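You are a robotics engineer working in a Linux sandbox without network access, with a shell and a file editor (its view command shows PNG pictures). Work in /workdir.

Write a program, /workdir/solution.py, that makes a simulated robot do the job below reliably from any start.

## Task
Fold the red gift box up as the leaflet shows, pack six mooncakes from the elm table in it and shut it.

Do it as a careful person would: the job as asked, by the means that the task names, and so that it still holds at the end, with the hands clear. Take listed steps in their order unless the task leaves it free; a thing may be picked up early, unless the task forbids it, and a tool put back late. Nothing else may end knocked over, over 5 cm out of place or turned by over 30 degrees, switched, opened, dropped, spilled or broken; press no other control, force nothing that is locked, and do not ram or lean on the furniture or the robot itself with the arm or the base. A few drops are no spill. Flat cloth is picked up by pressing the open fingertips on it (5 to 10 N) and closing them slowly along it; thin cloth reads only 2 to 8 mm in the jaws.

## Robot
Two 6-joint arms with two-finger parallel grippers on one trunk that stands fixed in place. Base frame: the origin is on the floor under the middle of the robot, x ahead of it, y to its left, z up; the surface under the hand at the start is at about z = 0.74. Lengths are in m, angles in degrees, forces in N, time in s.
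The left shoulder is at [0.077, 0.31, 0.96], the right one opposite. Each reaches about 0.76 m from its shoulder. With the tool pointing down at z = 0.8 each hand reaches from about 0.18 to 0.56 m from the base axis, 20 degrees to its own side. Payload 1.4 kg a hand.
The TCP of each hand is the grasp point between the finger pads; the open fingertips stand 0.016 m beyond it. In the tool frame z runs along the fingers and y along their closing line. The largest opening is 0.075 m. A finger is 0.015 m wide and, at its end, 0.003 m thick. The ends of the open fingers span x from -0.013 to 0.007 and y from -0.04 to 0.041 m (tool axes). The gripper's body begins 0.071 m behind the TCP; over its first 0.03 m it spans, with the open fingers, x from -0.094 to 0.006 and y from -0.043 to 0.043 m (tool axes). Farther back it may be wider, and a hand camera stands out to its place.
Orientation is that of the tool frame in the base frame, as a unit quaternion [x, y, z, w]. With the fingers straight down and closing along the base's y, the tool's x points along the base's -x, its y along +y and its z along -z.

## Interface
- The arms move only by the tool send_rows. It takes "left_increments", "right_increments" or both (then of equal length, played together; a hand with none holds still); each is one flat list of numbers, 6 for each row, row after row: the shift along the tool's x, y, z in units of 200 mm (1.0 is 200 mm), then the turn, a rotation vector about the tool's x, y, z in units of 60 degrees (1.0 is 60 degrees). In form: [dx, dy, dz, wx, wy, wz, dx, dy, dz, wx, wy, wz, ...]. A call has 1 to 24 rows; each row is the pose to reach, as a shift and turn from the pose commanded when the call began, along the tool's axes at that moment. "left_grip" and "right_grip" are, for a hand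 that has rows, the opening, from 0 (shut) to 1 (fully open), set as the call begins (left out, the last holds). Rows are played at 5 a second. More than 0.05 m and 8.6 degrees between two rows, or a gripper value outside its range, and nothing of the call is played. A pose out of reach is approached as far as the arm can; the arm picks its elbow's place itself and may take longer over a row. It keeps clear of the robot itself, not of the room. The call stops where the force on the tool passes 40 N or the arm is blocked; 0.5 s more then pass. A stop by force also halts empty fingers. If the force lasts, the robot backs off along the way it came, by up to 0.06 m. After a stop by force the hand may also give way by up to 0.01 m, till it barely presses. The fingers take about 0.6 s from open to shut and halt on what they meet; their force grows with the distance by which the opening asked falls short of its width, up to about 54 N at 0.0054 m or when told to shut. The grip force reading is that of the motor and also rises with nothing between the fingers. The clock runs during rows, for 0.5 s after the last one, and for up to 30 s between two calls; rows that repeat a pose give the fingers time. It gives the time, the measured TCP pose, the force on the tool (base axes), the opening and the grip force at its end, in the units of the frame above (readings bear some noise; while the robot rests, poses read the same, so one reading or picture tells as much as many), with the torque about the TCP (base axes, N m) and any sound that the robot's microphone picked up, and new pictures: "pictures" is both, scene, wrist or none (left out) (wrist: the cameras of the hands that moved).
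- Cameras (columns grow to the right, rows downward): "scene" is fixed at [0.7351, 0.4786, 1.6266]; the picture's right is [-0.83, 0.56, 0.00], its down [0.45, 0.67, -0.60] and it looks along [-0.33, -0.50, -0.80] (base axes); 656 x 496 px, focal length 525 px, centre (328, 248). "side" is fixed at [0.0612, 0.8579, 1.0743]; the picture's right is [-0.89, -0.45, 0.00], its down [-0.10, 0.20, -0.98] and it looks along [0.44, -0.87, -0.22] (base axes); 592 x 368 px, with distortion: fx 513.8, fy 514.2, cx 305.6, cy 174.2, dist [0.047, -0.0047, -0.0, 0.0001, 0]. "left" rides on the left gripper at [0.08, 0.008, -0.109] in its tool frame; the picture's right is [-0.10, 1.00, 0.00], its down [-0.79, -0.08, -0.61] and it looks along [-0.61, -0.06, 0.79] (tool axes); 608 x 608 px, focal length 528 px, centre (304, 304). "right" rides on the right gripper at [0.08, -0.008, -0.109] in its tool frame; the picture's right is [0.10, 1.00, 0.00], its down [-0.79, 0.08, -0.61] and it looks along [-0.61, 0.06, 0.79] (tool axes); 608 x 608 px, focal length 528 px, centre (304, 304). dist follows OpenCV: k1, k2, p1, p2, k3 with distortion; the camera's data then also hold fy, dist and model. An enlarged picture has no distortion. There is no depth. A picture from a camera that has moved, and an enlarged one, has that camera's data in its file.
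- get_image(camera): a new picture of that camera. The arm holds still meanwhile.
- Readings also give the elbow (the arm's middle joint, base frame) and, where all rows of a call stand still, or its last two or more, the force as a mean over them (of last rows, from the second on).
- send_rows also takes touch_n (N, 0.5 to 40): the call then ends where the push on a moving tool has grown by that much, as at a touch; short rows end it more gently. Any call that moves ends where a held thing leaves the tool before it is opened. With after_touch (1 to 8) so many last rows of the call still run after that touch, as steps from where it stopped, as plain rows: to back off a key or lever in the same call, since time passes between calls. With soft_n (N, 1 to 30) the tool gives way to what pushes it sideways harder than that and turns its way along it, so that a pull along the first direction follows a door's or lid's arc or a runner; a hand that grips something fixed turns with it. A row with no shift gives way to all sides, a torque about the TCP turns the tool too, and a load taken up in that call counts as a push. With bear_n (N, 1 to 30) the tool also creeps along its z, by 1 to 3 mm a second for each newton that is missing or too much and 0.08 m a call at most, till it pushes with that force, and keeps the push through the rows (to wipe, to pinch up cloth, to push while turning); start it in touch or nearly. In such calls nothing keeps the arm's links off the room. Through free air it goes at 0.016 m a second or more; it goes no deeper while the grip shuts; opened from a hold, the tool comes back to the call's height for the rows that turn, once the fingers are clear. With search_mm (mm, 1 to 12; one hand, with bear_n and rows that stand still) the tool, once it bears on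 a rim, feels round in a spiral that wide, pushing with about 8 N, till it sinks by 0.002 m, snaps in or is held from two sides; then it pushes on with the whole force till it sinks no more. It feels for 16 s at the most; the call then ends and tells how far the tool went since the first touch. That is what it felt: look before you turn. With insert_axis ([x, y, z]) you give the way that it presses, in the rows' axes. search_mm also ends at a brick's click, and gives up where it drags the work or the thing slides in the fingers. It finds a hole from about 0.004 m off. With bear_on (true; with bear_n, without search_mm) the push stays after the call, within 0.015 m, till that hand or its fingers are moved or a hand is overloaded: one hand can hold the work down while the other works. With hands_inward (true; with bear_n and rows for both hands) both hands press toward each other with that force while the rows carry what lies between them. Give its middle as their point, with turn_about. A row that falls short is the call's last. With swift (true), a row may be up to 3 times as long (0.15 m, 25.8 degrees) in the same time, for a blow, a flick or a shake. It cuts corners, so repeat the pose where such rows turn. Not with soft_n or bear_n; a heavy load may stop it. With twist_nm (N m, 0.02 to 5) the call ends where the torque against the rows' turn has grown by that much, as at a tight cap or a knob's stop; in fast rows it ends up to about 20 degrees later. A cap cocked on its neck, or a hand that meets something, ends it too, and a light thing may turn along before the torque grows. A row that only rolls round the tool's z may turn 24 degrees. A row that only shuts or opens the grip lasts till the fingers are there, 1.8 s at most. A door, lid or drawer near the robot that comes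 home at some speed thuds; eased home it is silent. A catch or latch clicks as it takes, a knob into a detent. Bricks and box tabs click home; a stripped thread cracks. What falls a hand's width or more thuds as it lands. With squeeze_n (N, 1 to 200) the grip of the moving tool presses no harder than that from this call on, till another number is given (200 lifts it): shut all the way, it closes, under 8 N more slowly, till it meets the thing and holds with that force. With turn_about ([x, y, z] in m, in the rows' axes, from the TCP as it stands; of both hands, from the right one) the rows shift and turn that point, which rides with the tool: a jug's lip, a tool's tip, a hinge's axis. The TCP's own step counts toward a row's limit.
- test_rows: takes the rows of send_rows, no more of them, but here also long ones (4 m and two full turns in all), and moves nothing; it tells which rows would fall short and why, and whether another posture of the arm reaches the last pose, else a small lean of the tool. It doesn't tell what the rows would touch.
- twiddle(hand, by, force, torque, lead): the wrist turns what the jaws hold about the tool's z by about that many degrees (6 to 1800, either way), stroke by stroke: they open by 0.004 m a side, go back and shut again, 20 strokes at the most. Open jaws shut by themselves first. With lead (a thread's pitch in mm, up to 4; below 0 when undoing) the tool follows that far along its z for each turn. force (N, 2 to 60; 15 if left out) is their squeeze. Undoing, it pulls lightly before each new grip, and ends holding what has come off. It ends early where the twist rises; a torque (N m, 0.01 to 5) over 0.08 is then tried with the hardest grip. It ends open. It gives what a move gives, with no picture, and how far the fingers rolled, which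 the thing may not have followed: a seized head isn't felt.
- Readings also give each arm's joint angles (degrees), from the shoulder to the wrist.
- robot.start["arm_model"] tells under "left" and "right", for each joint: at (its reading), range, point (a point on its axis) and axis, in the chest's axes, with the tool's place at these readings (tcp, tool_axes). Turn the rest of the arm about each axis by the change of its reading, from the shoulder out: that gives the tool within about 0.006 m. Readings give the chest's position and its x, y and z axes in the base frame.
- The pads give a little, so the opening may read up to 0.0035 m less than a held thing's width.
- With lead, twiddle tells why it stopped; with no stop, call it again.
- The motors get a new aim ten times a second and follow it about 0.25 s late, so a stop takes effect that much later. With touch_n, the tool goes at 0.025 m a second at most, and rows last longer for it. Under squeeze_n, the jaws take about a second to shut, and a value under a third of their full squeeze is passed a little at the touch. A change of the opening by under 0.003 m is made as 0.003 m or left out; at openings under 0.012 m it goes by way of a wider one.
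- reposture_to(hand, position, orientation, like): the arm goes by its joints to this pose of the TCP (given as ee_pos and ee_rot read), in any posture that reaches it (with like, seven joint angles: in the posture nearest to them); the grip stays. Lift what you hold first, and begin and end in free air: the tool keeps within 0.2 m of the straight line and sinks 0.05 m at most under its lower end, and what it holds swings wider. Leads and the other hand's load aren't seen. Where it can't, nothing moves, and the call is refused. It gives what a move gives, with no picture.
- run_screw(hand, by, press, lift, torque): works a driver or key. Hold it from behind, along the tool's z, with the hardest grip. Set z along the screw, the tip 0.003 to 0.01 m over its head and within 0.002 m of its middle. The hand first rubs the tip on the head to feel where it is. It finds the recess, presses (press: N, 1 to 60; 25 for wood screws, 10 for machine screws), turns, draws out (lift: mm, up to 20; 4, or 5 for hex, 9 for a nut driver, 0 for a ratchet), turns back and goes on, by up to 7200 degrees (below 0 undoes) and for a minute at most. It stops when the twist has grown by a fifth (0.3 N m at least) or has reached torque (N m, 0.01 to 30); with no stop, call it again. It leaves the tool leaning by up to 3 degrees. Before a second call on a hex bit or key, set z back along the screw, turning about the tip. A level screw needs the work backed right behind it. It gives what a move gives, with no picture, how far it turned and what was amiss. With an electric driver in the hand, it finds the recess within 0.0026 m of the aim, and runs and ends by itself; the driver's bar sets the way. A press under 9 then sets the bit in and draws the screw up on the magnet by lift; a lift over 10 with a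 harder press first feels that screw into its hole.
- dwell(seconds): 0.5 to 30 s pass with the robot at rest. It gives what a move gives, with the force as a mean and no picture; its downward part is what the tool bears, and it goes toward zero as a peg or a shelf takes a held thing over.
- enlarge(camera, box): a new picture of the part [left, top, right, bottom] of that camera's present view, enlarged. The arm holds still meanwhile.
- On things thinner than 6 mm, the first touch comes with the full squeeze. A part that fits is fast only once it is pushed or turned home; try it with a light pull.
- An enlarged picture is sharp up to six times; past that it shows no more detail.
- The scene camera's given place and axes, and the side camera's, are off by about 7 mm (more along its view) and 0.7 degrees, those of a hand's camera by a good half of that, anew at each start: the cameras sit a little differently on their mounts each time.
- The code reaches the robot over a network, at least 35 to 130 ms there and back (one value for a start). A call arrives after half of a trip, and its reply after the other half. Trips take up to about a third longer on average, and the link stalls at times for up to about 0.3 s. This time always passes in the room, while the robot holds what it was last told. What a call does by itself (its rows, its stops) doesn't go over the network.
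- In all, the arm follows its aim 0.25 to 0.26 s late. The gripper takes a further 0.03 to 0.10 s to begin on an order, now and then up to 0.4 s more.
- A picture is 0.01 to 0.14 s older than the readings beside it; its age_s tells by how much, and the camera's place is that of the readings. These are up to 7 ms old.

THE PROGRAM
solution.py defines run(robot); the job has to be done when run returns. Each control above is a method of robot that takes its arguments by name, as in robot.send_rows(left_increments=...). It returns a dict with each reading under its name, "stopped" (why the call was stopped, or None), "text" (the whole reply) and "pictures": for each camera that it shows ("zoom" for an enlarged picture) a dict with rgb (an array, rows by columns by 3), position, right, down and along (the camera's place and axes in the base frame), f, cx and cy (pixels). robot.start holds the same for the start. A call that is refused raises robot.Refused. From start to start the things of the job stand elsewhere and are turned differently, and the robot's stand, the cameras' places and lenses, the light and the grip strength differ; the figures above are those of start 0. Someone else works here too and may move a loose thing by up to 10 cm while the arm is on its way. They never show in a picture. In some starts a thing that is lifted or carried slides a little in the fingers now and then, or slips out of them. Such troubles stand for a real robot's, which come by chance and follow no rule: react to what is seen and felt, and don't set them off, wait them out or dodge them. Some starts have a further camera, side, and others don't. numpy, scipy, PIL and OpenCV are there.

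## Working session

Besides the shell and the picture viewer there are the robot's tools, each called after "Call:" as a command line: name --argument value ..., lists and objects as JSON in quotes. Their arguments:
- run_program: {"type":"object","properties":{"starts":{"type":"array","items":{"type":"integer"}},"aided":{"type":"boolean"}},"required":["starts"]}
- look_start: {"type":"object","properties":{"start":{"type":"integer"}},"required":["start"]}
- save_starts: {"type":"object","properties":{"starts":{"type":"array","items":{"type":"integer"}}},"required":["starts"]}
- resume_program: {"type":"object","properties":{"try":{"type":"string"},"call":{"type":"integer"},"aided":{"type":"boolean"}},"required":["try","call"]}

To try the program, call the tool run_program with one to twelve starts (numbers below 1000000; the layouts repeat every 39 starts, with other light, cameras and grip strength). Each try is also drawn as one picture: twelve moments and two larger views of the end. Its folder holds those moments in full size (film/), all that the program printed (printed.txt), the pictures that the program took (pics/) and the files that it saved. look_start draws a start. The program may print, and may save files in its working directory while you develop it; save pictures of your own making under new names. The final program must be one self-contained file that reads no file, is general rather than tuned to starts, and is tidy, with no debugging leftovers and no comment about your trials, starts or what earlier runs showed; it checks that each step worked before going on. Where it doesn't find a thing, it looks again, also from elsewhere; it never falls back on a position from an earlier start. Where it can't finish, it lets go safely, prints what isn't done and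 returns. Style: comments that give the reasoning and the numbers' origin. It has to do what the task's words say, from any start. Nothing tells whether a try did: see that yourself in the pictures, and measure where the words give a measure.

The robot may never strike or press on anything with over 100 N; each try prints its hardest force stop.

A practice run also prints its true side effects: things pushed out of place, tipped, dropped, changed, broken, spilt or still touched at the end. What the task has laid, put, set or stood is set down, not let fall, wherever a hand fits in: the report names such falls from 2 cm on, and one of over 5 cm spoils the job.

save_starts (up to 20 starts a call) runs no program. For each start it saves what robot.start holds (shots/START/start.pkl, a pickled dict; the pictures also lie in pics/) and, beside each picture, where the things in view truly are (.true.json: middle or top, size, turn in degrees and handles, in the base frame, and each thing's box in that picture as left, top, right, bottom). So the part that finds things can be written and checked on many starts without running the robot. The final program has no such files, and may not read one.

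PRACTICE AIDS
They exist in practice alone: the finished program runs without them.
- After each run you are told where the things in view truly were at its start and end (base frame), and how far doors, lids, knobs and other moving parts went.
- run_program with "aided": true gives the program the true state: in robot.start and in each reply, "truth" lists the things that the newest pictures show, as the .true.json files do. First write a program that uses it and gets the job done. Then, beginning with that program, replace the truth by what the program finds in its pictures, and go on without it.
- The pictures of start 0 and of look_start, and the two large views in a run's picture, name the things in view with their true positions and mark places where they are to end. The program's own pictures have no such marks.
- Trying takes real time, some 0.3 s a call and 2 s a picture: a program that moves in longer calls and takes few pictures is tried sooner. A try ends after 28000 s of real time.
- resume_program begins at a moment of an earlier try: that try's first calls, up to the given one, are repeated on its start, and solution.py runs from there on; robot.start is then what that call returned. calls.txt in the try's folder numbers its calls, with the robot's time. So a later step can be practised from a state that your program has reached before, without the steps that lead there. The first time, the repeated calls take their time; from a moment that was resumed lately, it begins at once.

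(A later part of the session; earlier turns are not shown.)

```bash
cd /workdir; sed -n 1,520p src/6_steps.py
```

```text
# ------------------------------------------------------------------------------------------------
# Taking hold of card. A crease is stiff up to some 25 degrees and soft beyond. Let go, it springs
# back to about 0.58 of the angle at which it was held, if that lasted 8 s or more; so a panel that
# is to stand square by itself is held near 147 degrees.

FLAT = np.eye(4)
SETTING = 9
OVER = 147
PANEL_LENGTH = {"side": 41.1 * MM, "inner": 40.1 * MM, "flap": 32.5 * MM}
SLANTS, FLIPS = (0, -20, 20, -35, 35, -50, 50), (1, -1)
AZIMUTHS = range(0, 360, 30)
FRONT, LID = ("front", "rim", "inner"), ("back", "lid", "flap")
# With its tabs in their slots, the front wall holds these creases fast.
LOCKED = {"front": 89.3, "rim": 80, "inner": 99, **{("side", s): 88.3 for s in (NEAR, FAR)},
          **{("front ear", s): 89.7 for s in (NEAR, FAR)}}


def corner_rise(slant):
    """A slanted finger stands on a corner of its end, so its middle is higher."""
    return 4 * MM * abs(np.sin(np.radians(slant)))


class Bite:
    """A way for the jaws to take a panel: where along its crease, how slanted, and which way round."""

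    def __init__(self, name, along, slant, flip):
        self.name, self.along, self.slant, self.flip = name, along, slant, flip
        self.axis = PANELS[name][2]
        self.out = cross(Z, self.axis)
        self.touch = (name, PANELS[name][0])

    def axes(self, slant):
        """The fingers on the flat panel's faces, pointing at its crease."""
        z = turn(Z, slant) @ -self.out
        return np.column_stack([cross(self.flip * Z, z), self.flip * Z, z])

    def held(self, folds, out, floor=FLAT, width=0.004, force=NONE):
        """The panel between the jaws, their tips so far out from the crease."""
        T = floor @ motion_of(self.name, folds) @ pose(self.axes(self.slant), on_panel(self.name, self.along, out))
        return Key(T, width, force, folds=folds, touch=self.touch, floor=floor)

    def edge(self, folds, floor):
        length_of_panel = PANEL_LENGTH[self.name if self.name in PANEL_LENGTH else self.name[0]]
        return apply(floor @ motion_of(self.name, folds), on_panel(self.name, self.along, length_of_panel, -CARD / 2))

    def lift(self, shape, lean, push, loads):
        """Keys that take a panel off the table; shape gives the carton's folds and floor along the way.

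        The outer finger lands beside the free edge and lifts it by friction. The edge hangs on a
        corner of the finger's end, so once there is room below, the hand slants and skews to walk
        that corner under it. Then the card slides in between the fingers.
        """
        clear, keys = 0.024 * 0.2 / self.edge(*shape(0.2))[2], []
        for share, width, depth, slant, skew in (
                (0, 0.07, 0, 0, -6), (0.8 * clear, 0.06, 0, 0, -6), (clear, 0.06, 0, self.slant, -6),
                (clear + 0.06, 0.045, 0, self.slant, 5), (0.6, 0.03, 0, self.slant, 2),
                (1, 0.019, 0, self.slant, 0), (1, 0.019, 0.024, self.slant, 0)):
            folds, floor = shape(share)
            edge = self.edge(folds, floor)
            rise = unit(self.edge(*shape(share + 0.01)) - edge)
            force = push * cross(self.axis, rise) + np.interp(share, [0, 0.4, 1], [0, *loads]) * rise
            R = turn(self.axis, 83 - (lean - 7) * share ** 2) @ turn(self.out, skew * np.sign(self.slant))
            tip = edge + R @ (width / 2 * Z - (depth - corner_rise(slant)) * self.out)
            keys.append(Key(pose(R @ self.axes(slant), tip), width, force, -self.flip * width / 2 * Y, folds, self.touch, floor))
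        beside = keys[0].but(0.012 * self.out, force=-6 * Z)
        return [beside.slack(0.05 * Z), beside, keys[0].but(force=keys[0].force - 4 * Z)] + keys[1:]

    def straddle(self, width, inside, press=8):
        """Both fingertips level with the floor, the inner one bearing on it so far inside the crease."""
        return self.held({self.name: 90}, 0).but(
            self.out * (width / 2 - inside) + (CARD / 2 + 1.25 * corner_rise(self.slant)) * Z,
            width=width, force=-press * Z, at=self.flip * width / 2 * Y, folds={})


LIFT_KEYS = 9
SIDE_HOLD = 0.022  # nearer to the crease, the inner finger would jam in the fold


def take_edge(cell, side, keys):
    """Play a lift and shut the jaws on the card."""
    cell.land(side, keys[1])
    cell.do(side, keys[2], pace=(0.008, 6, 3))
    for key in keys[3:LIFT_KEYS]:
        cell.do(side, key, pace=(0.012, 4, 5), grip=key.width)
    cell.pinch(side, key.but(force=key.force / 2))


def astride(bite, folds):
    """The open jaws on both sides of a side's crease; the floor has to be pinned only if the side lies low."""
    key = bite.straddle(0.066, 0.012)
    return key if folds[bite.name] < 42 else key.slack(0.018 * Z)


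def take_side(cell, side, bite):
    """The outer finger wipes a side upright as the jaws shut. Gives their distance from the crease.

    Up to some 60 degrees the side's edge sticks to the pad and lifts the hand, so the push stays on.
    """
    key = astride(bite, cell.belief.folds)
    if key.force.any():
        cell.land(side, key)
        for width, inside in ((0.04, 0.008), (0.02, 0.006), (0.01, 0.004)):
            key = bite.straddle(width, inside, 12)
            cell.do(side, key)
            cell.shut(side, width)
    else:
        cell.do(side, key)
        key = bite.held({bite.name: 90}, SIDE_HOLD, force=-2 * Z)
    cell.pinch(side, key)
    return np.clip(cell.tip(side)[2, 3] - CARD / 2, 0.014, 0.032)


def beak(wall, outer, across, force, slant, flip, folds=(), along=0.0):
    """The jaws at the front or back wall, seen from the side, in mm.

    outer is the outer fingertip, out from the box's middle and up; across leads from it to the
    other fingertip, inward and up; the force is inward and up too.
    """
    s = 1 if wall == "back" else -1
    outer, across = MM * np.array([0, s * outer[0], outer[1]]), MM * np.array([0, -s * across[0], across[1]])
    R = turn(X, angle_about(-s * Y, across, X) + 90 * s) @ Bite(wall, 0, slant, flip).axes(slant)
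    T = pose(R, outer + across / 2 + corner_rise(slant) * Z + along * X)
    return Key(T, length(across), (0, -s * force[0], force[1]), folds=folds, touch=FRONT + LID)


def outside(name, out, folds, off=0):
    """The y and z of a point so far out on a panel's outer face and so far off it, all in mm."""
    return apply(motion_of(name, folds), on_panel(name, 0, out * MM, -CARD / 2 - off * MM))[1:] / MM


def pressing(point, tilt, azimuth, roll, width, force, **rest):
    """The fingertips bearing on a level face."""
    R = aim(heading(azimuth, tilt), -heading(azimuth + roll))
    return Key(pose(R, np.asarray(point) + corner_rise(tilt) * Z), width, -force * Z, **rest)


# ------------------------------------------------------------------------------------------------
# The helping hand. The blank weighs next to nothing, so all but the sides need it held down.

class Hold(Task):
    """Both open fingertips bear on card that still lies flat."""

    def __init__(self, cell, places, force, tilts=(0, 15, 30)):
        super().__init__(cell)
        self.grid, self.force = [places, tilts, AZIMUTHS, (0, 180)], force

    def keys(self, y, *lean):
        key = pressing([0, y, CARD], *lean, 0.06, self.force, touch=("floor",) + FRONT + LID)
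        return [key.slack(0.07 * Z), key]

    def cost(self, y, tilt, azimuth, roll):
        return tilt / 300 + (tilt == 0 and roll > 0)

    def take_hold(self, way):
        self.cell.land(way.side, self.keys(*way.how)[1])

    def release(self, way):
        above, key = self.keys(*way.how)
        self.cell.do(way.side, key.slack(), above)

    def leave(self, way, rival):
        self.release(way)
        self.cell.travel({way.side: self.cell.lookouts(way.side, rival.swept)[0]})


class Pin(Hold):
    """The shut fingers bear on the far side, near enough to its crease to keep it flat while the floor tips."""

    def __init__(self, cell):
        super().__init__(cell, (0.045, 0.02, -0.02, -0.045), 16)
        self.grid[1:] = (5, 20, 35), AZIMUTHS, (0, -90, 90)

    def keys(self, y, *lean):
        key = pressing([-0.105, y, CARD], *lean, 0, self.force, touch=("floor", ("side", FAR)),
                       folds={("side", FAR): RaiseSides.TIPPED}, floor=tipped(RaiseSides.TIPPED))
        return [key.slack(0.05 * Z, folds={}, floor=FLAT), key]

    def cost(self, y, tilt, azimuth, roll):
        return tilt / 300


class Clamp(Hold):
    """The jaws hold the finished front wall, which is stiff, from above."""

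    THICKNESS = 9.4 * MM

    def __init__(self, cell):
        Task.__init__(self, cell)
        self.grid = [SLANTS, FLIPS, (0, -0.04, 0.04)]

    def keys(self, slant, flip, along):
        key = beak("front", (83, 26), (24, 0), (0, 0), slant, flip, along=along)
        return [key.but(0.05 * Z), key]

    def cost(self, slant, flip, along):
        return abs(slant) / 300 + 2 * abs(along)

    def take_hold(self, way):
        key = self.keys(*way.how)[1]
        self.cell.do(way.side, key, hold=1)
        self.cell.pinch(way.side, key, self.THICKNESS)

    def release(self, way):
        self.cell.let_go(way.side, self.keys(*way.how)[1], 0.024)


# ------------------------------------------------------------------------------------------------
# The leaflet's steps. Each one says what it expects of the creases; the next look finds the truth.

def tipped(angle):
    """The floor's motion when it tips about the far side's crease."""
    return spin(HINGES["side", FAR], -angle)


class RaiseSides(Task):
    """Lift the near edge with the far side pinned: that creases both sides, so that fingers get behind them."""

    TIPPED = 57
    grid = [((30, 30), (38, 22)), (55, 74), (0, -0.03, 0.03), (-30, 30), FLIPS]
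    together = [(np.s_[:LIFT_KEYS + 1], ALL)]

    def __init__(self, cell):
        super().__init__(cell)
        self.helper = Pin(cell)

    def keys(self, lift, release, *how):
        near, far, (tilt, lean) = ("side", NEAR), ("side", FAR), lift
        bite = Bite(near, *how)
        eased = bite.held({near: release}, 0.022)
        return (bite.lift(lambda u: ({near: 5 * u, far: tilt * u}, tipped(tilt * u)), lean, 4, (0.9, 1.5))
                + [bite.held({near: a, far: self.TIPPED}, 0.022, tipped(b)) for a, b in ((20, self.TIPPED), (50, 20), (80, 6))]
                + [bite.held({near: 95}, 0.022, force=-4 * Z), eased, eased.but(back=0.05, width=0.03)])

    def cost(self, lift, release, *how):
        """The side is best let go where it will rest, but near the robot's beam the hand can't lie so flat."""
        return (release - 55) / 150

    def do(self, way, aid):
        cell, side, keys = self.cell, way.side, self.approach(way, aid)
        take_edge(cell, side, keys)
        keys = keys[LIFT_KEYS:]
        cell.do(side, keys[0])
        cell.wait(7)
        self.helper.leave(aid, way)
        cell.belief.expect({("side", NEAR): 53, ("side", FAR): 28})
        cell.do(side, *keys[1:3])
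        cell.do(side, keys[3], pace=SLOW)
        cell.wait(4)
        cell.do(side, keys[4])
        cell.let_go(side, keys[4], 0.03)


class FoldSide(Task):
    """Pinch a side from above and lay it over onto the floor; pressed down, the table takes the reaction.

    A side that leans out holds its front ear up, and the front wall's rim would jam on that.
    """

    grid = [(0, -0.045, 0.045), SLANTS, FLIPS]

    def __init__(self, cell, name):
        self.cell, self.name, self.over = cell, name, OVER + 2 + 2 * min(cell.goes[name], 2)

    def keys(self, *how, out=SIDE_HOLD):
        bite = Bite(self.name, *how)
        start, eased = astride(bite, self.folds), bite.held({self.name: 88}, out + 0.002)
        return ([start.slack((0.065 - start.T[2, 3]) * Z), start]
                + [bite.held({self.name: a}, out, force=-4 * Z) for a in np.linspace(105, self.over, 3)]
                + [eased, eased.but(back=0.05, width=0.03)])

    def cost(self, along, slant, flip):
        return abs(slant) / 400 + abs(along)

    def do(self, way, aid):
        cell, side = self.cell, way.side
        self.approach(way, aid)
        keys = self.keys(*way.how, out=take_side(cell, side, Bite(self.name, *way.how)))
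        # The ears meet the floor before the side is quite over, and stay bent back a little.
        cell.belief.expect({self.name: 87, **{(ear, self.name[1]): -12 for ear in ("front ear", "back ear")
                                              if self.folds[ear, self.name[1]] < 20}})
        cell.do(side, *keys[2:5])
        cell.wait(SETTING)
        cell.do(side, keys[5])
        cell.let_go(side, keys[5], 0.03)


class FoldTab(Task):
    """An ear or a wing: the jaws come round it, shut, turn it over, bring it back to square and open."""

    def do(self, way, aid):
        cell, side, keys = self.cell, way.side, self.approach(way, aid)
        cell.do(side, keys[1], hold=1)
        cell.pinch(side, keys[2])
        cell.belief.expect({self.name: 0.58 * keys[5].folds[self.name]})
        cell.do(side, *keys[3:6], pace=(0.012, 7.5, 12))
        cell.check_grip(side)
        cell.wait(SETTING)
        cell.do(side, keys[6], pace=(0.02, 7.5, 12))
        cell.let_go(side, keys[6], 0.022)
        self.helper.release(aid)


class FoldEar(FoldTab):
    """The wrist may start part of the way round, with the jaws opened wider, to spare its roll."""

    def __init__(self, cell, name):
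        self.cell, self.name = cell, name
        # At a pinch the front wall pushes its ears home as it rises; the back wall would jam on its own.
        self.grid = [(OVER,) if name[0] == "back ear" else (OVER, 135), (0, 12, 24, 36), FLIPS, (0, 18, 34)]
        folds = self.folds
        places = (-0.1, -0.135) * (abs(folds["front"]) < 8) + (0.16, 0.19, 0.22) * (abs(folds["back"] + folds["lid"]) < 8)
        self.helper = Clamp(cell) if front_is_rolled(folds) else Hold(cell, places or (0,), 16)

    def keys(self, over, lean, flip, ahead):
        wall, rest = PANELS[self.name][0], self.folds[self.name]
        bite = Bite(self.name, 0, -self.name[1] * PANELS[self.name][2][0] * (90 - lean), flip)
        # A finger's heel slopes out at 36 degrees. Where it faces the crease, it has to clear the side.
        out = 0.024 + 0.017 * np.tan(np.radians(36 - lean)) * (bite.axes(bite.slant)[:, 0] @ bite.out > 0)

        def at(angle, width=0.004):
            return bite.held({wall: self.folds[wall], self.name: angle}, out, width=width)

        first, skew = rest + ahead, np.tan(np.radians(ahead))
        start = at(first, 0.028 + 0.03 * skew)
        start = start.but(-flip * start.T[:3, 1] * (out + 0.004) * skew, folds={})
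        return ([start.but(back=0.05), start] + [at(a) for a in np.linspace(first, over, 4)]
                + [at(86), at(86, 0.022).but(back=0.05)])

    def cost(self, over, lean, flip, ahead):
        return (OVER - over) / 40 + ahead / 200 + lean / 400


class CreaseRim(Task):
    """Crease the rim before the wall goes up: it is the stiffer of the two creases and would stay flat."""

    sides = ("left",)
    grid = [(12, 20), (0, -0.018, 0.018), (-30, 30), FLIPS]
    together = [(np.s_[:LIFT_KEYS + 1], ALL)]
    # The front, rim and inner creases and the push downward. With the front wall steep, the push
    # bends the rim; then the wall is laid down again over it.
    STAGES = ((70, 10, 9, 8), (78, 20, 18, 16), (78, 32, 20, 20), (66, 44, 18, 18), (45, 62, 16, 12),
              (15, 95, 15, 6), (28, 56, 4, 0))

    def __init__(self, cell):
        super().__init__(cell)
        self.helper = Hold(cell, (0.02, 0.04), 22)

    def keys(self, lean, *how):
        def shape(u):
            return {"front": 58 * u, "rim": 9 * min(u / 0.45, 1), "inner": 7 * min(u / 0.45, 1)}, FLAT

        bite = Bite("inner", *how)
        keys = [bite.held(dict(zip(FRONT, stage)), 0.024, force=-stage[3] * Z) for stage in self.STAGES]
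        return bite.lift(shape, lean, 4.5, (4, 2.5)) + keys + [keys[-1].but(back=0.05, width=0.03)]

    def do(self, way, aid):
        cell, side, keys = self.cell, way.side, self.approach(way, aid)
        take_edge(cell, side, keys)
        keys = keys[LIFT_KEYS:]
        cell.do(side, keys[0], pace=SLOW)
        self.helper.leave(aid, way)
        cell.belief.expect({"front": 23, "rim": 60, "inner": 3})
        for key in keys[1:6]:
            cell.do(side, key, pace=CREEP, hold=1)
        cell.wait(SETTING)
        cell.do(side, keys[6])
        cell.let_go(side, keys[6], 0.03)


class RollFront(Task):
    """The outer finger pushes the front wall upright; the other rides on the inner wall and rolls it down.

    The tabs scrape over the floor at the end, and lever the rim up. Higher up, the pad's friction would
    stop that, so the jaws shut just above the floor.
    """

    sides = ("left",)
    grid = [SLANTS[:5], FLIPS]
    # The outer fingertip, the way to the other, the push, and the creases as they then are.
    STAGES = (((162, 65), (27, 36), (0, 0), ()), ((162, 11), (27, 36), (0, 0), ()), ((140, 11), (27, 36), (0, 0), ()),
              ((120, 17), (27, 36), (1, 0), (36, 68, 4)), ((97, 21), (27, 36), (2, 0), (50, 70, 4)),
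              ((85, 24), (27, 36), (5, 0), (70, 65, 4)), ((76, 26), (27, 36), (6, 0), (90, 60, 3)),
              ((76, 26), (32, 27), (6, -1), (90, 75, 4)), ((76, 25), (33, 17), (6, -3), (90, 92, 8)),
              ((76, 23), (33, 9), (6, -4), (90, 96, 25)), ((76, 16), (32, 4), (5, -5), (90, 97, 40)),
              ((76, 6), (31, 0), (4, -5), (90, 97, 54)), ((76, 6), (25, 0), (2, -3), (90, 92, 66)),
              ((76, 6), (19, 0), (1, -2), (90, 82, 86)), ((77, 6), (13, 0), (0, -1), (90, 70, 108)))

    def __init__(self, cell):
        super().__init__(cell)
        self.helper = Hold(cell, (0.04, 0.058), 16, (0, 15, 30, 42))

    def keys(self, slant, flip):
        return [beak("front", *stage[:3], slant, flip, zip(FRONT, stage[3])) for stage in self.STAGES]

    def cost(self, slant, flip):
        return abs(slant) / 200

    def do(self, way, aid):
        cell, side, keys, extra = self.cell, way.side, self.approach(way, aid), 0
        cell.do(side, *keys[1:3])
        cell.do(side, *keys[3:7], pace=CREEP, hold=2)
        for key in keys[7:]:
            for go in range(6):
                cell.do(side, key.but(force=key.force - extra * Z), pace=CREEP, hold=1)
                if go:
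                    cell.shut(side, key.width)
                # An ear that stands proud holds the roof up, and with it the hand; that takes more push.
                high = cell.tip(side)[2, 3] - key.T[2, 3]
                extra = np.clip(extra + 500 * (high - 0.002), 0, 14)
                if go and high < 0.004 and cell.hands[side].width < key.width + 0.002:
                    break
        cell.belief.expect({**LOCKED, "rim": 72, "inner": 106})
        cell.wait(3)
        cell.let_go(side, keys[-1])
        self.helper.release(aid)


class LockFront(Task):
    """Clamped lightly at the top, the inner wall's tabs stand over their slots; a push drags them in."""

    sides = ("left",)
    grid = [SLANTS[:5], FLIPS, (0, 0.05, -0.05)]

    def keys(self, slant, flip, along):
        key = beak("front", (84, 26), (26, 0), (0, 0), slant, flip, along=along)
        rim = key.but([0, 0.002, 0.018], width=0, force=-18 * Z)
        return [key.but(0.05 * Z), key, key.but(force=-21 * Z), rim.slack(0.012 * Z), rim]

    def cost(self, slant, flip, along):
        return abs(slant) / 200 + abs(along)

    def do(self, way, aid):
        cell, side, (above, key, _, over_rim, rim) = self.cell, way.side, self.approach(way, aid)
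        cell.do(side, key, hold=1)
        cell.do(side, key, grip=0, squeeze_n=10, hold=9)
        for force in (6, 12, 18, 23):
            if cell.clicks < 2:
                cell.do(side, key.but(force=-force * Z), pace=(0.004, 3, 3), hold=3)
        cell.do(side, Key(cell.tip(side)), grip=0.014, squeeze_n=FULL_SQUEEZE, hold=4)
        cell.let_go(side, key)
        if cell.clicks < 2:
            # The tabs are in the slots' mouths by now, so a press on the rim sends them home.
            cell.do(side, over_rim, grip=0, hold=2)
            cell.land(side, rim)
            cell.wait(1)
            cell.do(side, rim.slack(), above)
        if cell.clicks < 2:
            raise Trouble("the tabs haven't clicked")


class LiftLid(Task):
    """Take the flap's edge off the table and pull it up, which creases the lid and the back wall."""

    sides = ("right",)
    grid = [(14, 22), (0, -0.04, 0.04), (-30, 30), FLIPS]

    def __init__(self, cell):
        super().__init__(cell)
        self.helper = Hold(cell, (0.02, 0.035), 26)

    def keys(self, lean, *how):
        def shape(u):
            soft = np.interp(u, [0, 0.6, 1], [0, 1, 0.45])
            return {"back": 50 * u - 12 * soft, "lid": 11 * soft, "flap": 1.5 * soft}, FLAT

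        bite = Bite("flap", *how)
        eased = bite.held({"back": 30, "lid": 26}, 0.017)
        return bite.lift(shape, lean, 4, (1.5, 0.5)) + [bite.held({"back": 60, "lid": 25}, 0.017, force=12 * Z),
                                                        eased, eased.but(back=0.05, width=0.03)]

    def do(self, way, aid):
        cell, side, keys = self.cell, way.side, self.approach(way, aid)
        take_edge(cell, side, keys)
        cell.belief.expect({"back": 31, "lid": 22})
        cell.do(side, keys[-3])
        cell.wait(5)
        cell.do(side, keys[-2])
        cell.let_go(side, keys[-2], 0.03)
        self.helper.release(aid)


class FoldWing(FoldTab):
    """The lid follows the hand easily, so it may be raised or lowered to suit the wrist."""

    sides = ("right",)
    grid = [(25, 45, 55, 65, 80), FLIPS, (0, 25, 50), (0, -10, 10)]
    place = (0.42, 0.06, 156)

    def __init__(self, cell, name):
        self.cell, self.name, self.helper = cell, name, Clamp(cell)

    def keys(self, slant, flip, ahead, raised):
        sign, rest = PANELS[self.name][2][1], self.folds
        bite = Bite(self.name, sign * 0.036, -sign * slant, flip)

        def at(angle, raised=0, width=0.004):
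            return bite.held({"back": rest["back"] + raised, "lid": rest["lid"], self.name: angle}, 0.018, width=width)

        now, first = at(rest[self.name]).T, min(rest[self.name] + ahead, 100)
        start = at(first, width=0.03 + 0.0003 * ahead)
        start = start.but(now[:3, 3] - start.T[:3, 3], folds={})
        return [start.but(-0.05 * now[:3, 2]), start, at(first), at((first + 115) / 2, raised / 2), at(115, raised),
                at(OVER, raised), at(86), at(86, width=0.022).but(back=0.05)]

    def cost(self, slant, flip, ahead, raised):
        return ahead / 300 + abs(raised) / 200


class FoldFlap(FoldTab):
    """The flap is left short of square: its spring against the front wall is what keeps the lid shut."""

    sides = ("right",)
    grid = [(30, 20, 10), (0, -0.04, 0.04), SLANTS, FLIPS]
    name, place = "flap", (0.42, 0.06, 166)

    def __init__(self, cell):
        self.cell, self.helper = cell, Clamp(cell)
```

```bash
cd /workdir; sed -n 520,980p src/6_steps.py; cat src/7_main.py
```

```text
    def keys(self, low, *how):
        bite, rest = Bite("flap", *how), self.folds
        start = bite.held(rest, 0.016, width=0.034)

        def at(raised, angle, **rest):
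            return bite.held({"back": raised / 2, "lid": raised / 2, "flap": angle}, 0.017, **rest)

        return [start.but(back=0.05), start, start.but(width=0.004),
                at((low + rest["back"] + rest["lid"]) / 2, max(60, rest["flap"])), at(low, 95),
                at(low, 120, force=2 * Y - 2 * Z), at(45, 68), at(45, 68, width=0.022).but(back=0.05)]

    def cost(self, low, along, slant, flip):
        return (30 - low) / 200 + abs(slant) / 400


def shut_by(gap, flap=70):
    """The creases with the lid so many degrees short of level."""
    return {"back": 88, "lid": 92 - gap, "flap": flap}


class PushLid(Task):
    """The shut fingers sweep the back wall upright from behind, push the lid over, and brace the wall."""

    grid = [(45, 55), SLANTS[:5], FLIPS]

    def keys(self, lean, *how):
        def finger(point, tilt, force, folds):
            return beak("back", point, 2 * heading(90 - tilt)[1::-1], force, *how, folds)

        def on(back, lid, out, tilt, force=(0, 0), off=1):
            folds = {"back": back, "lid": lid}
            return finger(outside("lid", out, folds, off), tilt, force, folds)

        back, lid = self.folds["back"], self.folds["lid"]
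        return [on(back, lid, 175, 55, off=25), on(back, lid, 112, 55, off=22),
                on(max(back, 30), max(lid, 40), 108, 55), on(max(back, 45), max(lid, 55), 85, 52, (1, 0)),
                on(58, max(lid, 52), 40, 50, (3, 0)), finger((87, 31), 48, (6, 0), {"back": 72, "lid": 35}),
                finger((76, 28), 45, (7, 0), {"back": 90, "lid": 30}),
                on(88, -8, 60, 50, off=25), on(88, 2, 110, 50, off=8),
                on(88, 30, 80, 45, (4, -3), 0), on(88, 48, 78, 42, (2.5, -2.5), 0), on(88, 59, 74, 40, (1.5, -2.5), 0),
                on(88, 66, 60, 42, off=30)] + [
            finger(point, lean, (force, 0), shut_by(20))
            for point, force in (((110, 85), 0), ((105, 27), 0), ((77, 27), 1), ((77, 27), 8), ((100, 32), 0), ((120, 90), 0))]

    def cost(self, lean, slant, flip):
        return abs(slant) / 200


class ShutLid(Task):
    """The left hand lays one finger's face on the flap and the other's tip on the lid, and turns both down.

    So pushed the flap stands well past square, and its edge passes inside the front wall. Before
    that, this hand sits astride the front wall so that the right one can't push the box away.
    """

    sides = ("left",)
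    grid = [SLANTS[:5], FLIPS]
    together = [(np.s_[1:2], np.s_[:12]), (np.s_[2:6], np.s_[11:15]), (np.s_[6:11], np.s_[15:17])]
    place = FoldFlap.place
    TUCKED, SPAN, PACE = 108, 70, (0.008, 6, 6)

    def __init__(self, cell):
        super().__init__(cell)
        self.helper = PushLid(cell)

    def keys(self, slant, flip):
        def key(gap, force, short=0, up=0):
            folds, cover = shut_by(gap, self.TUCKED), self.SPAN * np.sin(np.radians(self.TUCKED - 90)) - CARD / 2 / MM
            tip = outside("flap", cover, folds)
            normal = outside("flap", cover, folds, 1) - tip
            tip = tip + short * (outside("lid", 1, folds) - outside("lid", 0, folds)) + (0, up)
            key = beak("front", tip * [-1, 1], -self.SPAN * normal, force, slant, flip,
                       folds if short < 10 else shut_by(gap))
            return key.but(at=key.width / 2 * np.sign(key.T[1, 1]) * Y)

        seat, ready = beak("front", (77, 28), (15, 12), (0, -10), slant, flip), key(18, (0, 0), 36, 65)
        return [seat.slack([0, -0.012, 0.045]), seat, seat.slack([0, -0.06, 0.02]), ready.but(-0.05 * Y), ready,
                key(18, (0, -3), 36), key(19, (2, -3), 14), key(22, (7, -4)), key(15, (7, -4.5)), key(7, (7, -4.5)),
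                key(7, (0, -3), 4), key(7, (0, 0), 9, 14), key(8, (0, 0), 30, 55)]

    def cost(self, slant, flip):
        return abs(slant) / 300

    def do(self, way, aid):
        cell, left = self.cell, self.keys(*way.how)
        cell.travel({"left": left[0], "right": self.helper.keys(*aid.how)[0].but(width=0)})
        cell.glance("left")
        right = self.helper.keys(*aid.how)
        cell.do("left", left[1].slack(-0.004 * Y), left[1], pace=SLOW)
        cell.do("right", right[1])
        for part in (right[2:7], right[7:12]):
            cell.both({"right": part, "left": [left[1].but(force=left[1].force - key.force * Y) for key in part]},
                      (0.012, 6, 6))
            cell.wait(4)
        cell.belief.expect({"back": 90, "lid": 58})
        cell.do("left", left[1].slack(), left[1].slack(back=0.012), *left[2:4])
        cell.do("left", left[4], grip=left[4].width)
        cell.hands["left"].anchor()
        cell.do("left", left[5], pace=SLOW)
        cell.do("right", *right[12:15])
        cell.hands["right"].anchor()
        cell.do("right", right[15])
        cell.both({"left": left[6:7], "right": right[15:16]}, self.PACE)
        for extra in (0, 2, 4):
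            for key in left[7:10]:
                cell.both({"left": [key.but(force=key.force + extra * Y)],
                           "right": [right[16].but(force=right[16].force - extra * Y)]}, self.PACE, hold=1)
            # If the flap has landed on the rim, it holds the hand some 12 mm too high.
            if cell.tip("left")[2, 3] < key.T[2, 3] + 0.006:
                break
        cell.belief.expect({"back": 86, "lid": 88, "flap": 89})
        cell.both({"left": left[10:11], "right": right[15:16]}, self.PACE, hold=1)
        cell.both({"left": left[11:], "right": right[17:]}, STEADY)


class PressLid(Task):
    """Press the lid home near its front edge."""

    grid = [(0, 15, 30), AZIMUTHS]

    def keys(self, tilt, azimuth):
        key = pressing([0, -0.042, 0.045], tilt, azimuth, 0, 0, 10, touch=LID)
        return [key.slack(0.06 * Z), key.slack(0.004 * Z), key]

    def cost(self, tilt, azimuth):
        return tilt / 200

    def do(self, way, aid):
        cell, keys = self.cell, self.approach(way, aid)
        cell.do(way.side, *keys[1:], pace=(0.008, 6, 4))
        cell.belief.expect({"back": 86, "lid": 95, "flap": 85})
        cell.wait(4)
        cell.do(way.side, *keys[1::-1])


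# ------------------------------------------------------------------------------------------------
# Moving the box to where the wrists can reach round it. The box frame stays put during a move.

def moved(key, motion, share, **changes):
    part = blend(on_table(0, 0, 0), shift(TABLE * Z) @ motion, share)
    part = shift(-TABLE * Z) @ part
    return key.but(T=part @ key.T, floor=part, **changes)


class Drag(Task):
    """The flat blank slides under the fingertips of both hands, though by less than half of their way."""

    sides = ("left",)
    PRESS, FOLLOWS, STRIDES = 7, 0.45, (2, 1.4, 0.8)

    def __init__(self, cell, goal, places=(-0.095, -0.05)):
        super().__init__(cell)
        self.goal, self.motion = goal, inverse(cell.belief.box) @ goal
        self.grid = [places, (0, 0.05), (5, 20, 35), range(90, 271, 45), (0, 180)]
        self.helper = Drag(cell, goal, (0.2, 0.16)) if places[0] < 0 else None

    def keys(self, y, x, *lean):
        key = pressing([x, y, CARD], *lean, 0.03, self.PRESS, touch=("floor",) + FRONT + LID)
        way = apply(self.motion, key.T[:3, 3]) - key.T[:3, 3]
        pull = key.force + 0.4 * self.PRESS * way / max(length(way), 0.02)  # the table's friction
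        end = moved(key, self.motion, 1)
        return [key.slack(0.05 * Z), key] + [moved(key, self.motion, u, force=pull) for u in (0.2, 0.6, 1)] + [end.slack(0.05 * Z)]

    def cost(self, y, x, tilt, azimuth, roll):
        return tilt / 200

    def do(self, way, aid):
        cell, keys = self.cell, {way.side: self.keys(*way.how), aid.side: self.helper.keys(*aid.how)}
        cell.travel({side: keys[side][0] for side in keys})
        cell.glance(way.side)
        cell.both({side: [k[1].slack(0.005 * Z), k[1].slack(-0.004 * Z), k[1]] for side, k in keys.items()})
        cell.both({side: k[2:5] for side, k in keys.items()}, (0.015, 6, 6), hold=1)
        cell.both({side: [k[4].slack(), k[5]] for side, k in keys.items()}, STEADY)
        cell.belief.box = blend(cell.belief.box, self.goal, self.FOLLOWS)
        cell.belief.loosen(0.03)


class Carry(Task):
    """Once a wall stands, one hand slides the box by it."""

    FOLLOWS, STRIDES = 1, (1, 0.55)

    def __init__(self, cell, goal):
        super().__init__(cell)
        self.goal, self.motion = goal, inverse(cell.belief.box) @ goal
        walls = [("side", s) for s in (NEAR, FAR) if self.folds["side", s] > 15]
        self.grid = [["front"] if front_is_rolled(self.folds) else walls, (0, -0.04, 0.04), SLANTS, FLIPS]

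    def keys(self, wall, along, slant, flip):
        if wall == "front":
            above, down = Clamp(self.cell).keys(slant, flip, along)
            key = down
        else:
            bite = Bite(wall, along, slant, flip)
            down, key = astride(bite, self.folds), bite.held({wall: 90}, SIDE_HOLD)
            above = down.slack((0.065 - down.T[2, 3]) * Z)
        end = moved(key, self.motion, 1)
        return ([above, down] + [moved(key.but(0.002 * Z), self.motion, u) for u in (0, 0.33, 0.67, 1)]
                + [end, end.but(back=0.05, width=0.026)])

    def cost(self, wall, along, slant, flip):
        return abs(slant) / 300 + 2 * abs(along) + 0.3 * (self.folds[wall] < 45)

    def do(self, way, aid):
        cell, side, keys, (wall, *how) = self.cell, way.side, self.approach(way, aid), way.how
        if wall == "front":
            cell.do(side, keys[1], hold=1)
            cell.pinch(side, keys[1], Clamp.THICKNESS)
        else:
            take_side(cell, side, Bite(wall, *how))
            cell.belief.expect({wall: max(self.folds[wall], 48)})
        cell.do(side, *keys[2:7], pace=(0.012, 4, 8), hold=2)
        cell.let_go(side, keys[6])
        cell.belief.box = self.goal
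        cell.belief.loosen(0.01)


GOOD, AMPLE = 0.45, 0.65  # a plan that scores less is a reason for a move; one that scores more can't gain by it
PLACES = grid(np.arange(0.36, 0.52, 0.03), np.arange(-0.06, 0.13, 0.03), range(140, 213, 8))


def in_the_way(cell, goal):
    """The cakes that the box would touch as it slides to a pose.

    None where it would touch the leaflet or the wall, or where its middle would leave the table.
    """
    room, box = cell.room, cell.belief.box
    outline = apply(fold(np.degrees(cell.belief["folds"]))[RIM_PANEL[::3]], RIM_AT[::3])
    poses = blend(box, goal, np.linspace(0, 1, 9))
    points = spread(poses, outline)

    def tight(gaps):
        return gaps[-1] <= min(0.012, gaps[0] + 0.002) or gaps.min() <= min(0.008, gaps[0] - 0.002)

    if tight(np.min([cdist(points[:, ::3].reshape(-1, 3), room.leaflet).reshape(9, -1).min(1) - 0.003,
                     points[..., 1].min(1) - room.end - 0.01,
                     points[..., 0].mean(1) - room.edge - 0.025, poses[:, 0, 3] - room.edge - 0.045], 0)):
        return None
    return [cake for cake in room.loose if tight(from_cakes(points, cake[None]).min(1))]


def better_place(cell, task, now):
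    """A move of the box after which a task scores clearly better than now, as a task with its plan; else None.

    Where cakes bar the only good way, the task is to put one of them aside.
    """
    box, best, to_beat, tests, options = cell.belief.box, None, -1, 0, []
    here = np.array([*box[:2, 3], yaw_of(box) % 360])
    costs = (length((PLACES - task.place) / [0.4, 0.5, 200]) + length((PLACES - here) / [2, 2, 800])
             + 3 * np.maximum(cell.room.edge + 0.105 - PLACES[:, 0], 0))  # the floor had better not overhang
    for place, cost in zip(PLACES, costs):
        goal = on_table(*place)
        cakes = in_the_way(cell, goal) if length((place - here) / [0.02, 0.02, 6]) >= 1 else None
        if cakes is not None and (not cakes or now < 0.2):
            options.append((cost + 0.3 * len(cakes), goal, cakes))
    mover = Drag if max(cell.belief.folds["side", s] for s in (NEAR, FAR)) < 15 else Carry
    for cost, goal, cakes in sorted(options, key=lambda option: option[0]):
        if AMPLE - cost <= to_beat or tests >= 90:
            break
        tests += 1
        with cell.room.without(cakes):
            score = min(task.plan(goal, 16)[0], AMPLE)
        for stride in mover.STRIDES if score > max(now + 0.12, to_beat + cost) else ():
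            with cell.room.without(cakes):
                move = mover(cell, blend(box, goal, stride))
                plan = move.plan(box, 20)
            if cakes and plan[0] > 0.2:
                move = MoveCake(cell, cakes[:1], resting_places(cell, cakes[0], goal))
                plan = move.plan(box)
            if plan[0] > 0.2:
                worth = score - cost - (1 - stride * mover.FOLLOWS) / 3
                if worth > to_beat:
                    best, to_beat = (move, plan), worth
                break
            tests += 3
    return best


# ------------------------------------------------------------------------------------------------
# The cakes. Held with the same tilt at both ends of its way, a cake is set down level.

TILTS = (-20, -10, 0, 8, 18, 30, 40, 46, 50)  # any flatter, and the camera would touch the table
CAKE_SQUEEZE = 4                              # cakes keep a dent from 7 N on


class Put(Task):
    """The jaws round the upper part of a cake, whose top is given in the box frame."""

    grid = [TILTS, range(60, 301, 15)]
    place = FoldFlap.place

    def __init__(self, cell, top):
        self.cell, self.top, self.name = cell, top, (type(self).__name__, *np.round(top[:2], 1))
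        self.by_tilt = {(side, way.how[0]): way for side in SIDES for way in self.ways(cell.belief.box, side, 120)[::-1]}

    def grasp(self, tilt, azimuth, width):
        tip = self.top - 0.017 * Z + 0.007 * heading(azimuth) * np.sin(np.radians(tilt))
        return Key(pose(aim(heading(azimuth, tilt), -heading(azimuth)), tip), width, touch=("floor",))

    def keys(self, *how):
        key = self.grasp(*how, 0.054)
        return [key.but(0.055 * Z), key.but(0.025 * Z), key]


class Pick(Put):
    def __init__(self, cell, cake):
        self.cake = cake
        with cell.room.without([cake]):
            super().__init__(cell, apply(inverse(cell.belief.box), cake))

    def keys(self, *how):
        key = self.grasp(*how, 0.068)
        return [key.but(0.03 * Z, back=0.06), key.but(0.03 * Z), key]

    def pairs(self, put):
        """The ways to take this cake and to set it down that go together, each with its score."""
        return [(min(way.score, put.by_tilt[tilt].score), way, put.by_tilt[tilt])
                for tilt, way in self.by_tilt.items() if tilt in put.by_tilt]


def carriage(cell, side, start, end):
    """Keys from over one place to over another, with their margin and their cost.

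    A cake may slip, so it goes round the lid and no higher than it and the hand have to.
    """
    box, folds, hand = cell.belief.box, cell.belief.folds, cell.hands[side]
    outline = apply(fold(np.degrees(cell.belief["folds"]))[RIM_PANEL], RIM_AT)
    cakes, rises, options = cell.room.all_cakes(box), np.arange(0, 0.13, 0.015), []
    tops, a, b = apply(inverse(box), cakes), start.T[:3, 3], end.T[:3, 3]

    def judge(shares, places, heights, berth):
        turns = turn(Z, shares * yaw_of(end.T @ inverse(start.T))) @ start.T[:3, :3]
        keys = [Key(T, 2 * CAKE_RADIUS) for T in pose(turns, np.column_stack([places, heights]))]
        batch = Batch(keys, folds)
        q = cell.joints(side, batch, box)[0]
        clear = cell.clearance(side, batch, np.arange(len(keys)), box, q, q, cakes, berth)[0]
        return np.fmin(hand.spare(q), clear), keys

    for via in [(a + b)[:2] / 2, *grid((0.17, -0.17), (a[1], a[1] / 2))]:
        corners = np.array([a[:2], via, (via[0], (via[1] + b[1]) / 2), b[:2]])
        run = np.r_[0, np.cumsum(length(np.diff(corners, axis=0)))]
        shares = np.linspace(0, 1, int(run[-1] / 0.02) + 2)
        places = np.column_stack([np.interp(shares * run[-1], run, corners[:, k]) for k in (0, 1)])
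        berth = np.minimum(0.25 * run[-1] * np.minimum(shares, 1 - shares), 0.012)
        below = np.maximum(np.where(cdist(places, outline[:, :2]) < 0.04, outline[:, 2], 0).max(1),
                           np.where(cdist(places, tops[:, :2]) < 0.062, tops[:, 2], 0).max(1, initial=0))
        heights = (below + 0.011 + a[2])[:, None] + rises
        shares_, places_, berth_ = (np.repeat(values, len(rises), 0) for values in (shares, places, berth))
        margins = judge(shares_, places_, heights.ravel(), berth_)[0].reshape(heights.shape)
        lowest = np.argmax(margins > np.minimum(margins.max(1, keepdims=True) - 0.1, AMPLE), 1)
        heights = ndimage.maximum_filter1d(heights[:, 0] + rises[lowest], 3)
        margins, keys = judge(shares, places, heights, berth)
        options.append((margins.min(), 2 * heights.max() + 0.3 * run[-1], keys))
    return max(options, key=lambda option: min(option[0], AMPLE) - option[1])


def resting_places(cell, cake, goal):
    """The nearest free places for a cake that an arm reaches well, clear of the box's way to a goal.

    Other things lie on the table's left part, so there only a place where a cake has been will do.
    """
    room, box = cell.room, cell.belief.box
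    places = grid(np.arange(room.edge + 0.05, 0.62, 0.03), np.arange(room.end + 0.07, 0.2, 0.03), [cake[2]])
    places = np.vstack([places, *room.vacated])
    motions = blend(box, goal, np.linspace(0, 1, 5))[:, None] @ fold(np.degrees(cell.belief["folds"]))
    with room.without([cake]):
        gaps = np.min([from_panels(motions, places).min((0, 1)) - 0.055, from_cakes(places, room.all_cakes(box)) - 0.045,
                       cdist(places, room.leaflet).min(1) - 0.08, length(places - cake) - 0.04], 0)
    reach = length(abs(places[:, :2]) - [0.06, 0.3])  # from the nearer arm's foot
    order = np.argsort(length(places - cake) + 3 * np.maximum(abs(reach - 0.39) - 0.09, 0))
    return list(apply(inverse(box), places[order][gaps[order] > 0][:8]))


class MoveCake(Task):
    """Carry one of some cakes to one of some places, which are given in the box frame."""

    def __init__(self, cell, cakes, places):
        super().__init__(cell)
        self.picks = [Pick(cell, cake) for cake in cakes]
        with cell.room.without(cakes if len(cakes) == 1 else []):
            self.puts = [Put(cell, place) for place in places]

    def course(self, way, aid):
        with self.cell.room.without([way.task.cake]):
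            return carriage(self.cell, way.side, way.task.keys(*way.how)[2], aid.task.keys(*aid.how)[2])

    def plan(self, box, count=8):
        def worth(score, way, aid):
            """Cakes that lie far off need a flat hand, for which the box has room only early on."""
            return min(score, AMPLE) - abs(way.how[0] - 18) / 400 + 0.1 * way.task.cake[0]

        options = [(-9, -9, None, None)]
        pairs = [pair for pick in self.picks for put in self.puts for pair in pick.pairs(put)]
        for score, way, aid in sorted(pairs, key=lambda pair: -worth(*pair))[:count]:
            margin, cost, _ = self.course(way, aid)
            options.append((worth(min(score, margin), way, aid) - cost, min(score, margin), way, aid))
        return max(options, key=lambda option: option[0])[1:]

    def do(self, way, aid):
        cell, room, side, pick = self.cell, self.cell.room, way.side, way.task
        cell.travel({other(side): cell.lookouts(other(side), np.concatenate([way.swept, aid.swept]))[0],
                     side: pick.keys(*way.how)[0]})
        room.notice(cell.belief, cell.belief.admit(cell.picture(side)))
        near = [cake for cake in room.loose if length(cake - pick.cake) < 0.025]
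        if not near:
            raise Trouble("a cake isn't where it was")
        pick.cake, pick.top = near[0], apply(inverse(cell.belief.box), near[0])
        picks, puts, keys = pick.keys(*way.how), aid.task.keys(*aid.how), self.course(way, aid)[2]
        cell.do(side, *picks[1:], pace=(0.014, 6, 8), hold=1)
        room.loose = [cake for cake in room.loose if cake is not pick.cake]
        cell.pinch(side, picks[2], 2 * CAKE_RADIUS, CAKE_SQUEEZE)
        try:
            cell.do(side, *keys, pace=(0.03, 7, 12), hold=1, holding=True)
            cell.hands[side].anchor()
            cell.check_grip(side, 2 * CAKE_RADIUS)
            if in_tray(aid.task.top):
                cell.glance(side)
            cell.do(side, puts[2], pace=SLOW, hold=1, holding=True)
        except Trouble:
            # A cake that is still held goes back, or it would fall when the jaws open.
            if cell.hands[side].width > 0.03:
                nearest = np.argmin([length((key.T - cell.tip(side))[:3, 3]) for key in keys])
                cell.do(side, *keys[nearest::-1], picks[2], hold=1)
            raise
        cell.do(side, puts[2], grip=puts[2].width, squeeze_n=FULL_SQUEEZE, hold=2)
        if in_tray(aid.task.top):
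            room.packed.append(aid.task.top)
        else:
            room.loose.append(apply(cell.belief.box, aid.task.top))
        room.vacated.append(pick.cake)
        cell.do(side, *puts[1::-1])


class Pack(MoveCake):
    """Bring a cake to the next free spot; one that has fallen into the box comes first."""

    def __init__(self, cell):
        room = cell.room
        strays = [cake for cake in room.loose if in_tray(apply(inverse(cell.belief.box), cake))]
        super().__init__(cell, strays[:1] or room.loose, room.free_spots()[:1])
        self.name = f"cake {len(room.packed) + 1}"

    def detour(self, now):
        """Where no wrist can do it in one go: a move of a cake or of the box that helps, with its plan; else None."""
        cell, box, put = self.cell, self.cell.belief.box, self.puts[0]
        for pick in self.picks:
            places = [place for place in resting_places(cell, pick.cake, box)
                      if any(pair[0] > max(now + 0.12, GOOD) for pair in Pick(cell, apply(box, place)).pairs(put))]
            move = MoveCake(cell, [pick.cake], places)
            plan = move.plan(box)
            if plan[0] > now + 0.12:
                return move, plan
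        return better_place(cell, put, put.plan(box)[0])


# ------------------------------------------------------------------------------------------------
# The job.

GOES = 5  # at any one step


def next_task(cell):
    """The first of the leaflet's steps that the creases show to be undone; None when the box is shut."""
    folds, goes = cell.belief.folds, cell.goes

    def short(name, wanted, enough):
        """After two goes at a crease, a smaller angle has to do."""
        return folds[name] < (wanted if goes[name] < 2 else enough)

    opening = 180 - folds["back"] - folds["lid"]
    if not front_is_rolled(folds):
        if min(folds["side", s] for s in (NEAR, FAR)) < 12:
            return RaiseSides(cell)
        for s in (NEAR, FAR):
            # Laying a side over would crush an ear that is in already.
            if short(("side", s), 84, 78) and max(folds["front ear", s], folds["back ear", s]) < 20:
                return FoldSide(cell, ("side", s))
        creased = folds["rim"] + folds["inner"] > 35
        for (ear, wanted, enough), s in itertools.product((("back ear", 81, 72), ("front ear", 72, 55)), (NEAR, FAR)):
            if short((ear, s), enough if creased else wanted, enough):
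                return FoldEar(cell, (ear, s))
        return RollFront(cell) if creased else CreaseRim(cell)
    if cell.clicks < 2 and goes["LockFront"] < 3:
        return LockFront(cell)
    if opening < 15 and len(cell.room.packed) >= len(SPOTS):
        return PressLid(cell) if opening > 4 or not goes["PressLid"] else None
    if opening > 150 and not cell.room.packed and folds["flap"] < 30:
        return LiftLid(cell)
    for name in (("wing", FAR), ("wing", NEAR)):
        if short(name, 81, 72):
            return FoldWing(cell, name)
    if short("flap", 56, 45):
        return FoldFlap(cell)
    return Pack(cell) if len(cell.room.packed) < len(SPOTS) else ShutLid(cell)


def advance(cell, task):
    """Do a task, or move the box if the task has too little room where the box stands."""
    goes, (score, way, aid) = cell.goes, task.plan(cell.belief.box)
    if score < GOOD - 0.1 * goes["moves", task.name] and goes["moves", task.name] < 5:
        move = task.detour(score) if isinstance(task, Pack) else better_place(cell, task, score)
        if move:
            goes["moves", task.name] += 1
            task, (score, way, aid) = move
    goes[task.name] += 1
    if score < -0.8:
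        raise Trouble("no way is free")
    try:
        task.do(way, aid)
    except Trouble:
        cell.tried.update((its.task.name, its.side, its.how) for its in (way, aid) if its)
        raise


def run(robot):
    cell = Cell(robot)
    try:
        cell.calibrate()
        for _ in range(70):
            # A cake that isn't known could be swept off the table by the box.
            if cell.room.missing and (cell.goes["search"] < 4 or not cell.room.loose):
                with contextlib.suppress(Trouble):
                    cell.seek_cakes()
            task = next_task(cell)
            if task is None:
                return
            if cell.goes[task.name] >= GOES:
                raise Trouble(f"{task.name} doesn't work out")
            try:
                advance(cell, task)
            except Trouble as trouble:
                print(f"{task.name}: {trouble}")
                cell.back_off()
            if cell.clicks >= 2:
                cell.belief.fix(LOCKED)
            cell.look()
        raise Trouble("it takes too many steps")
    except Trouble as trouble:
        cell.back_off()
        print(f"Not done: {trouble}.")
```

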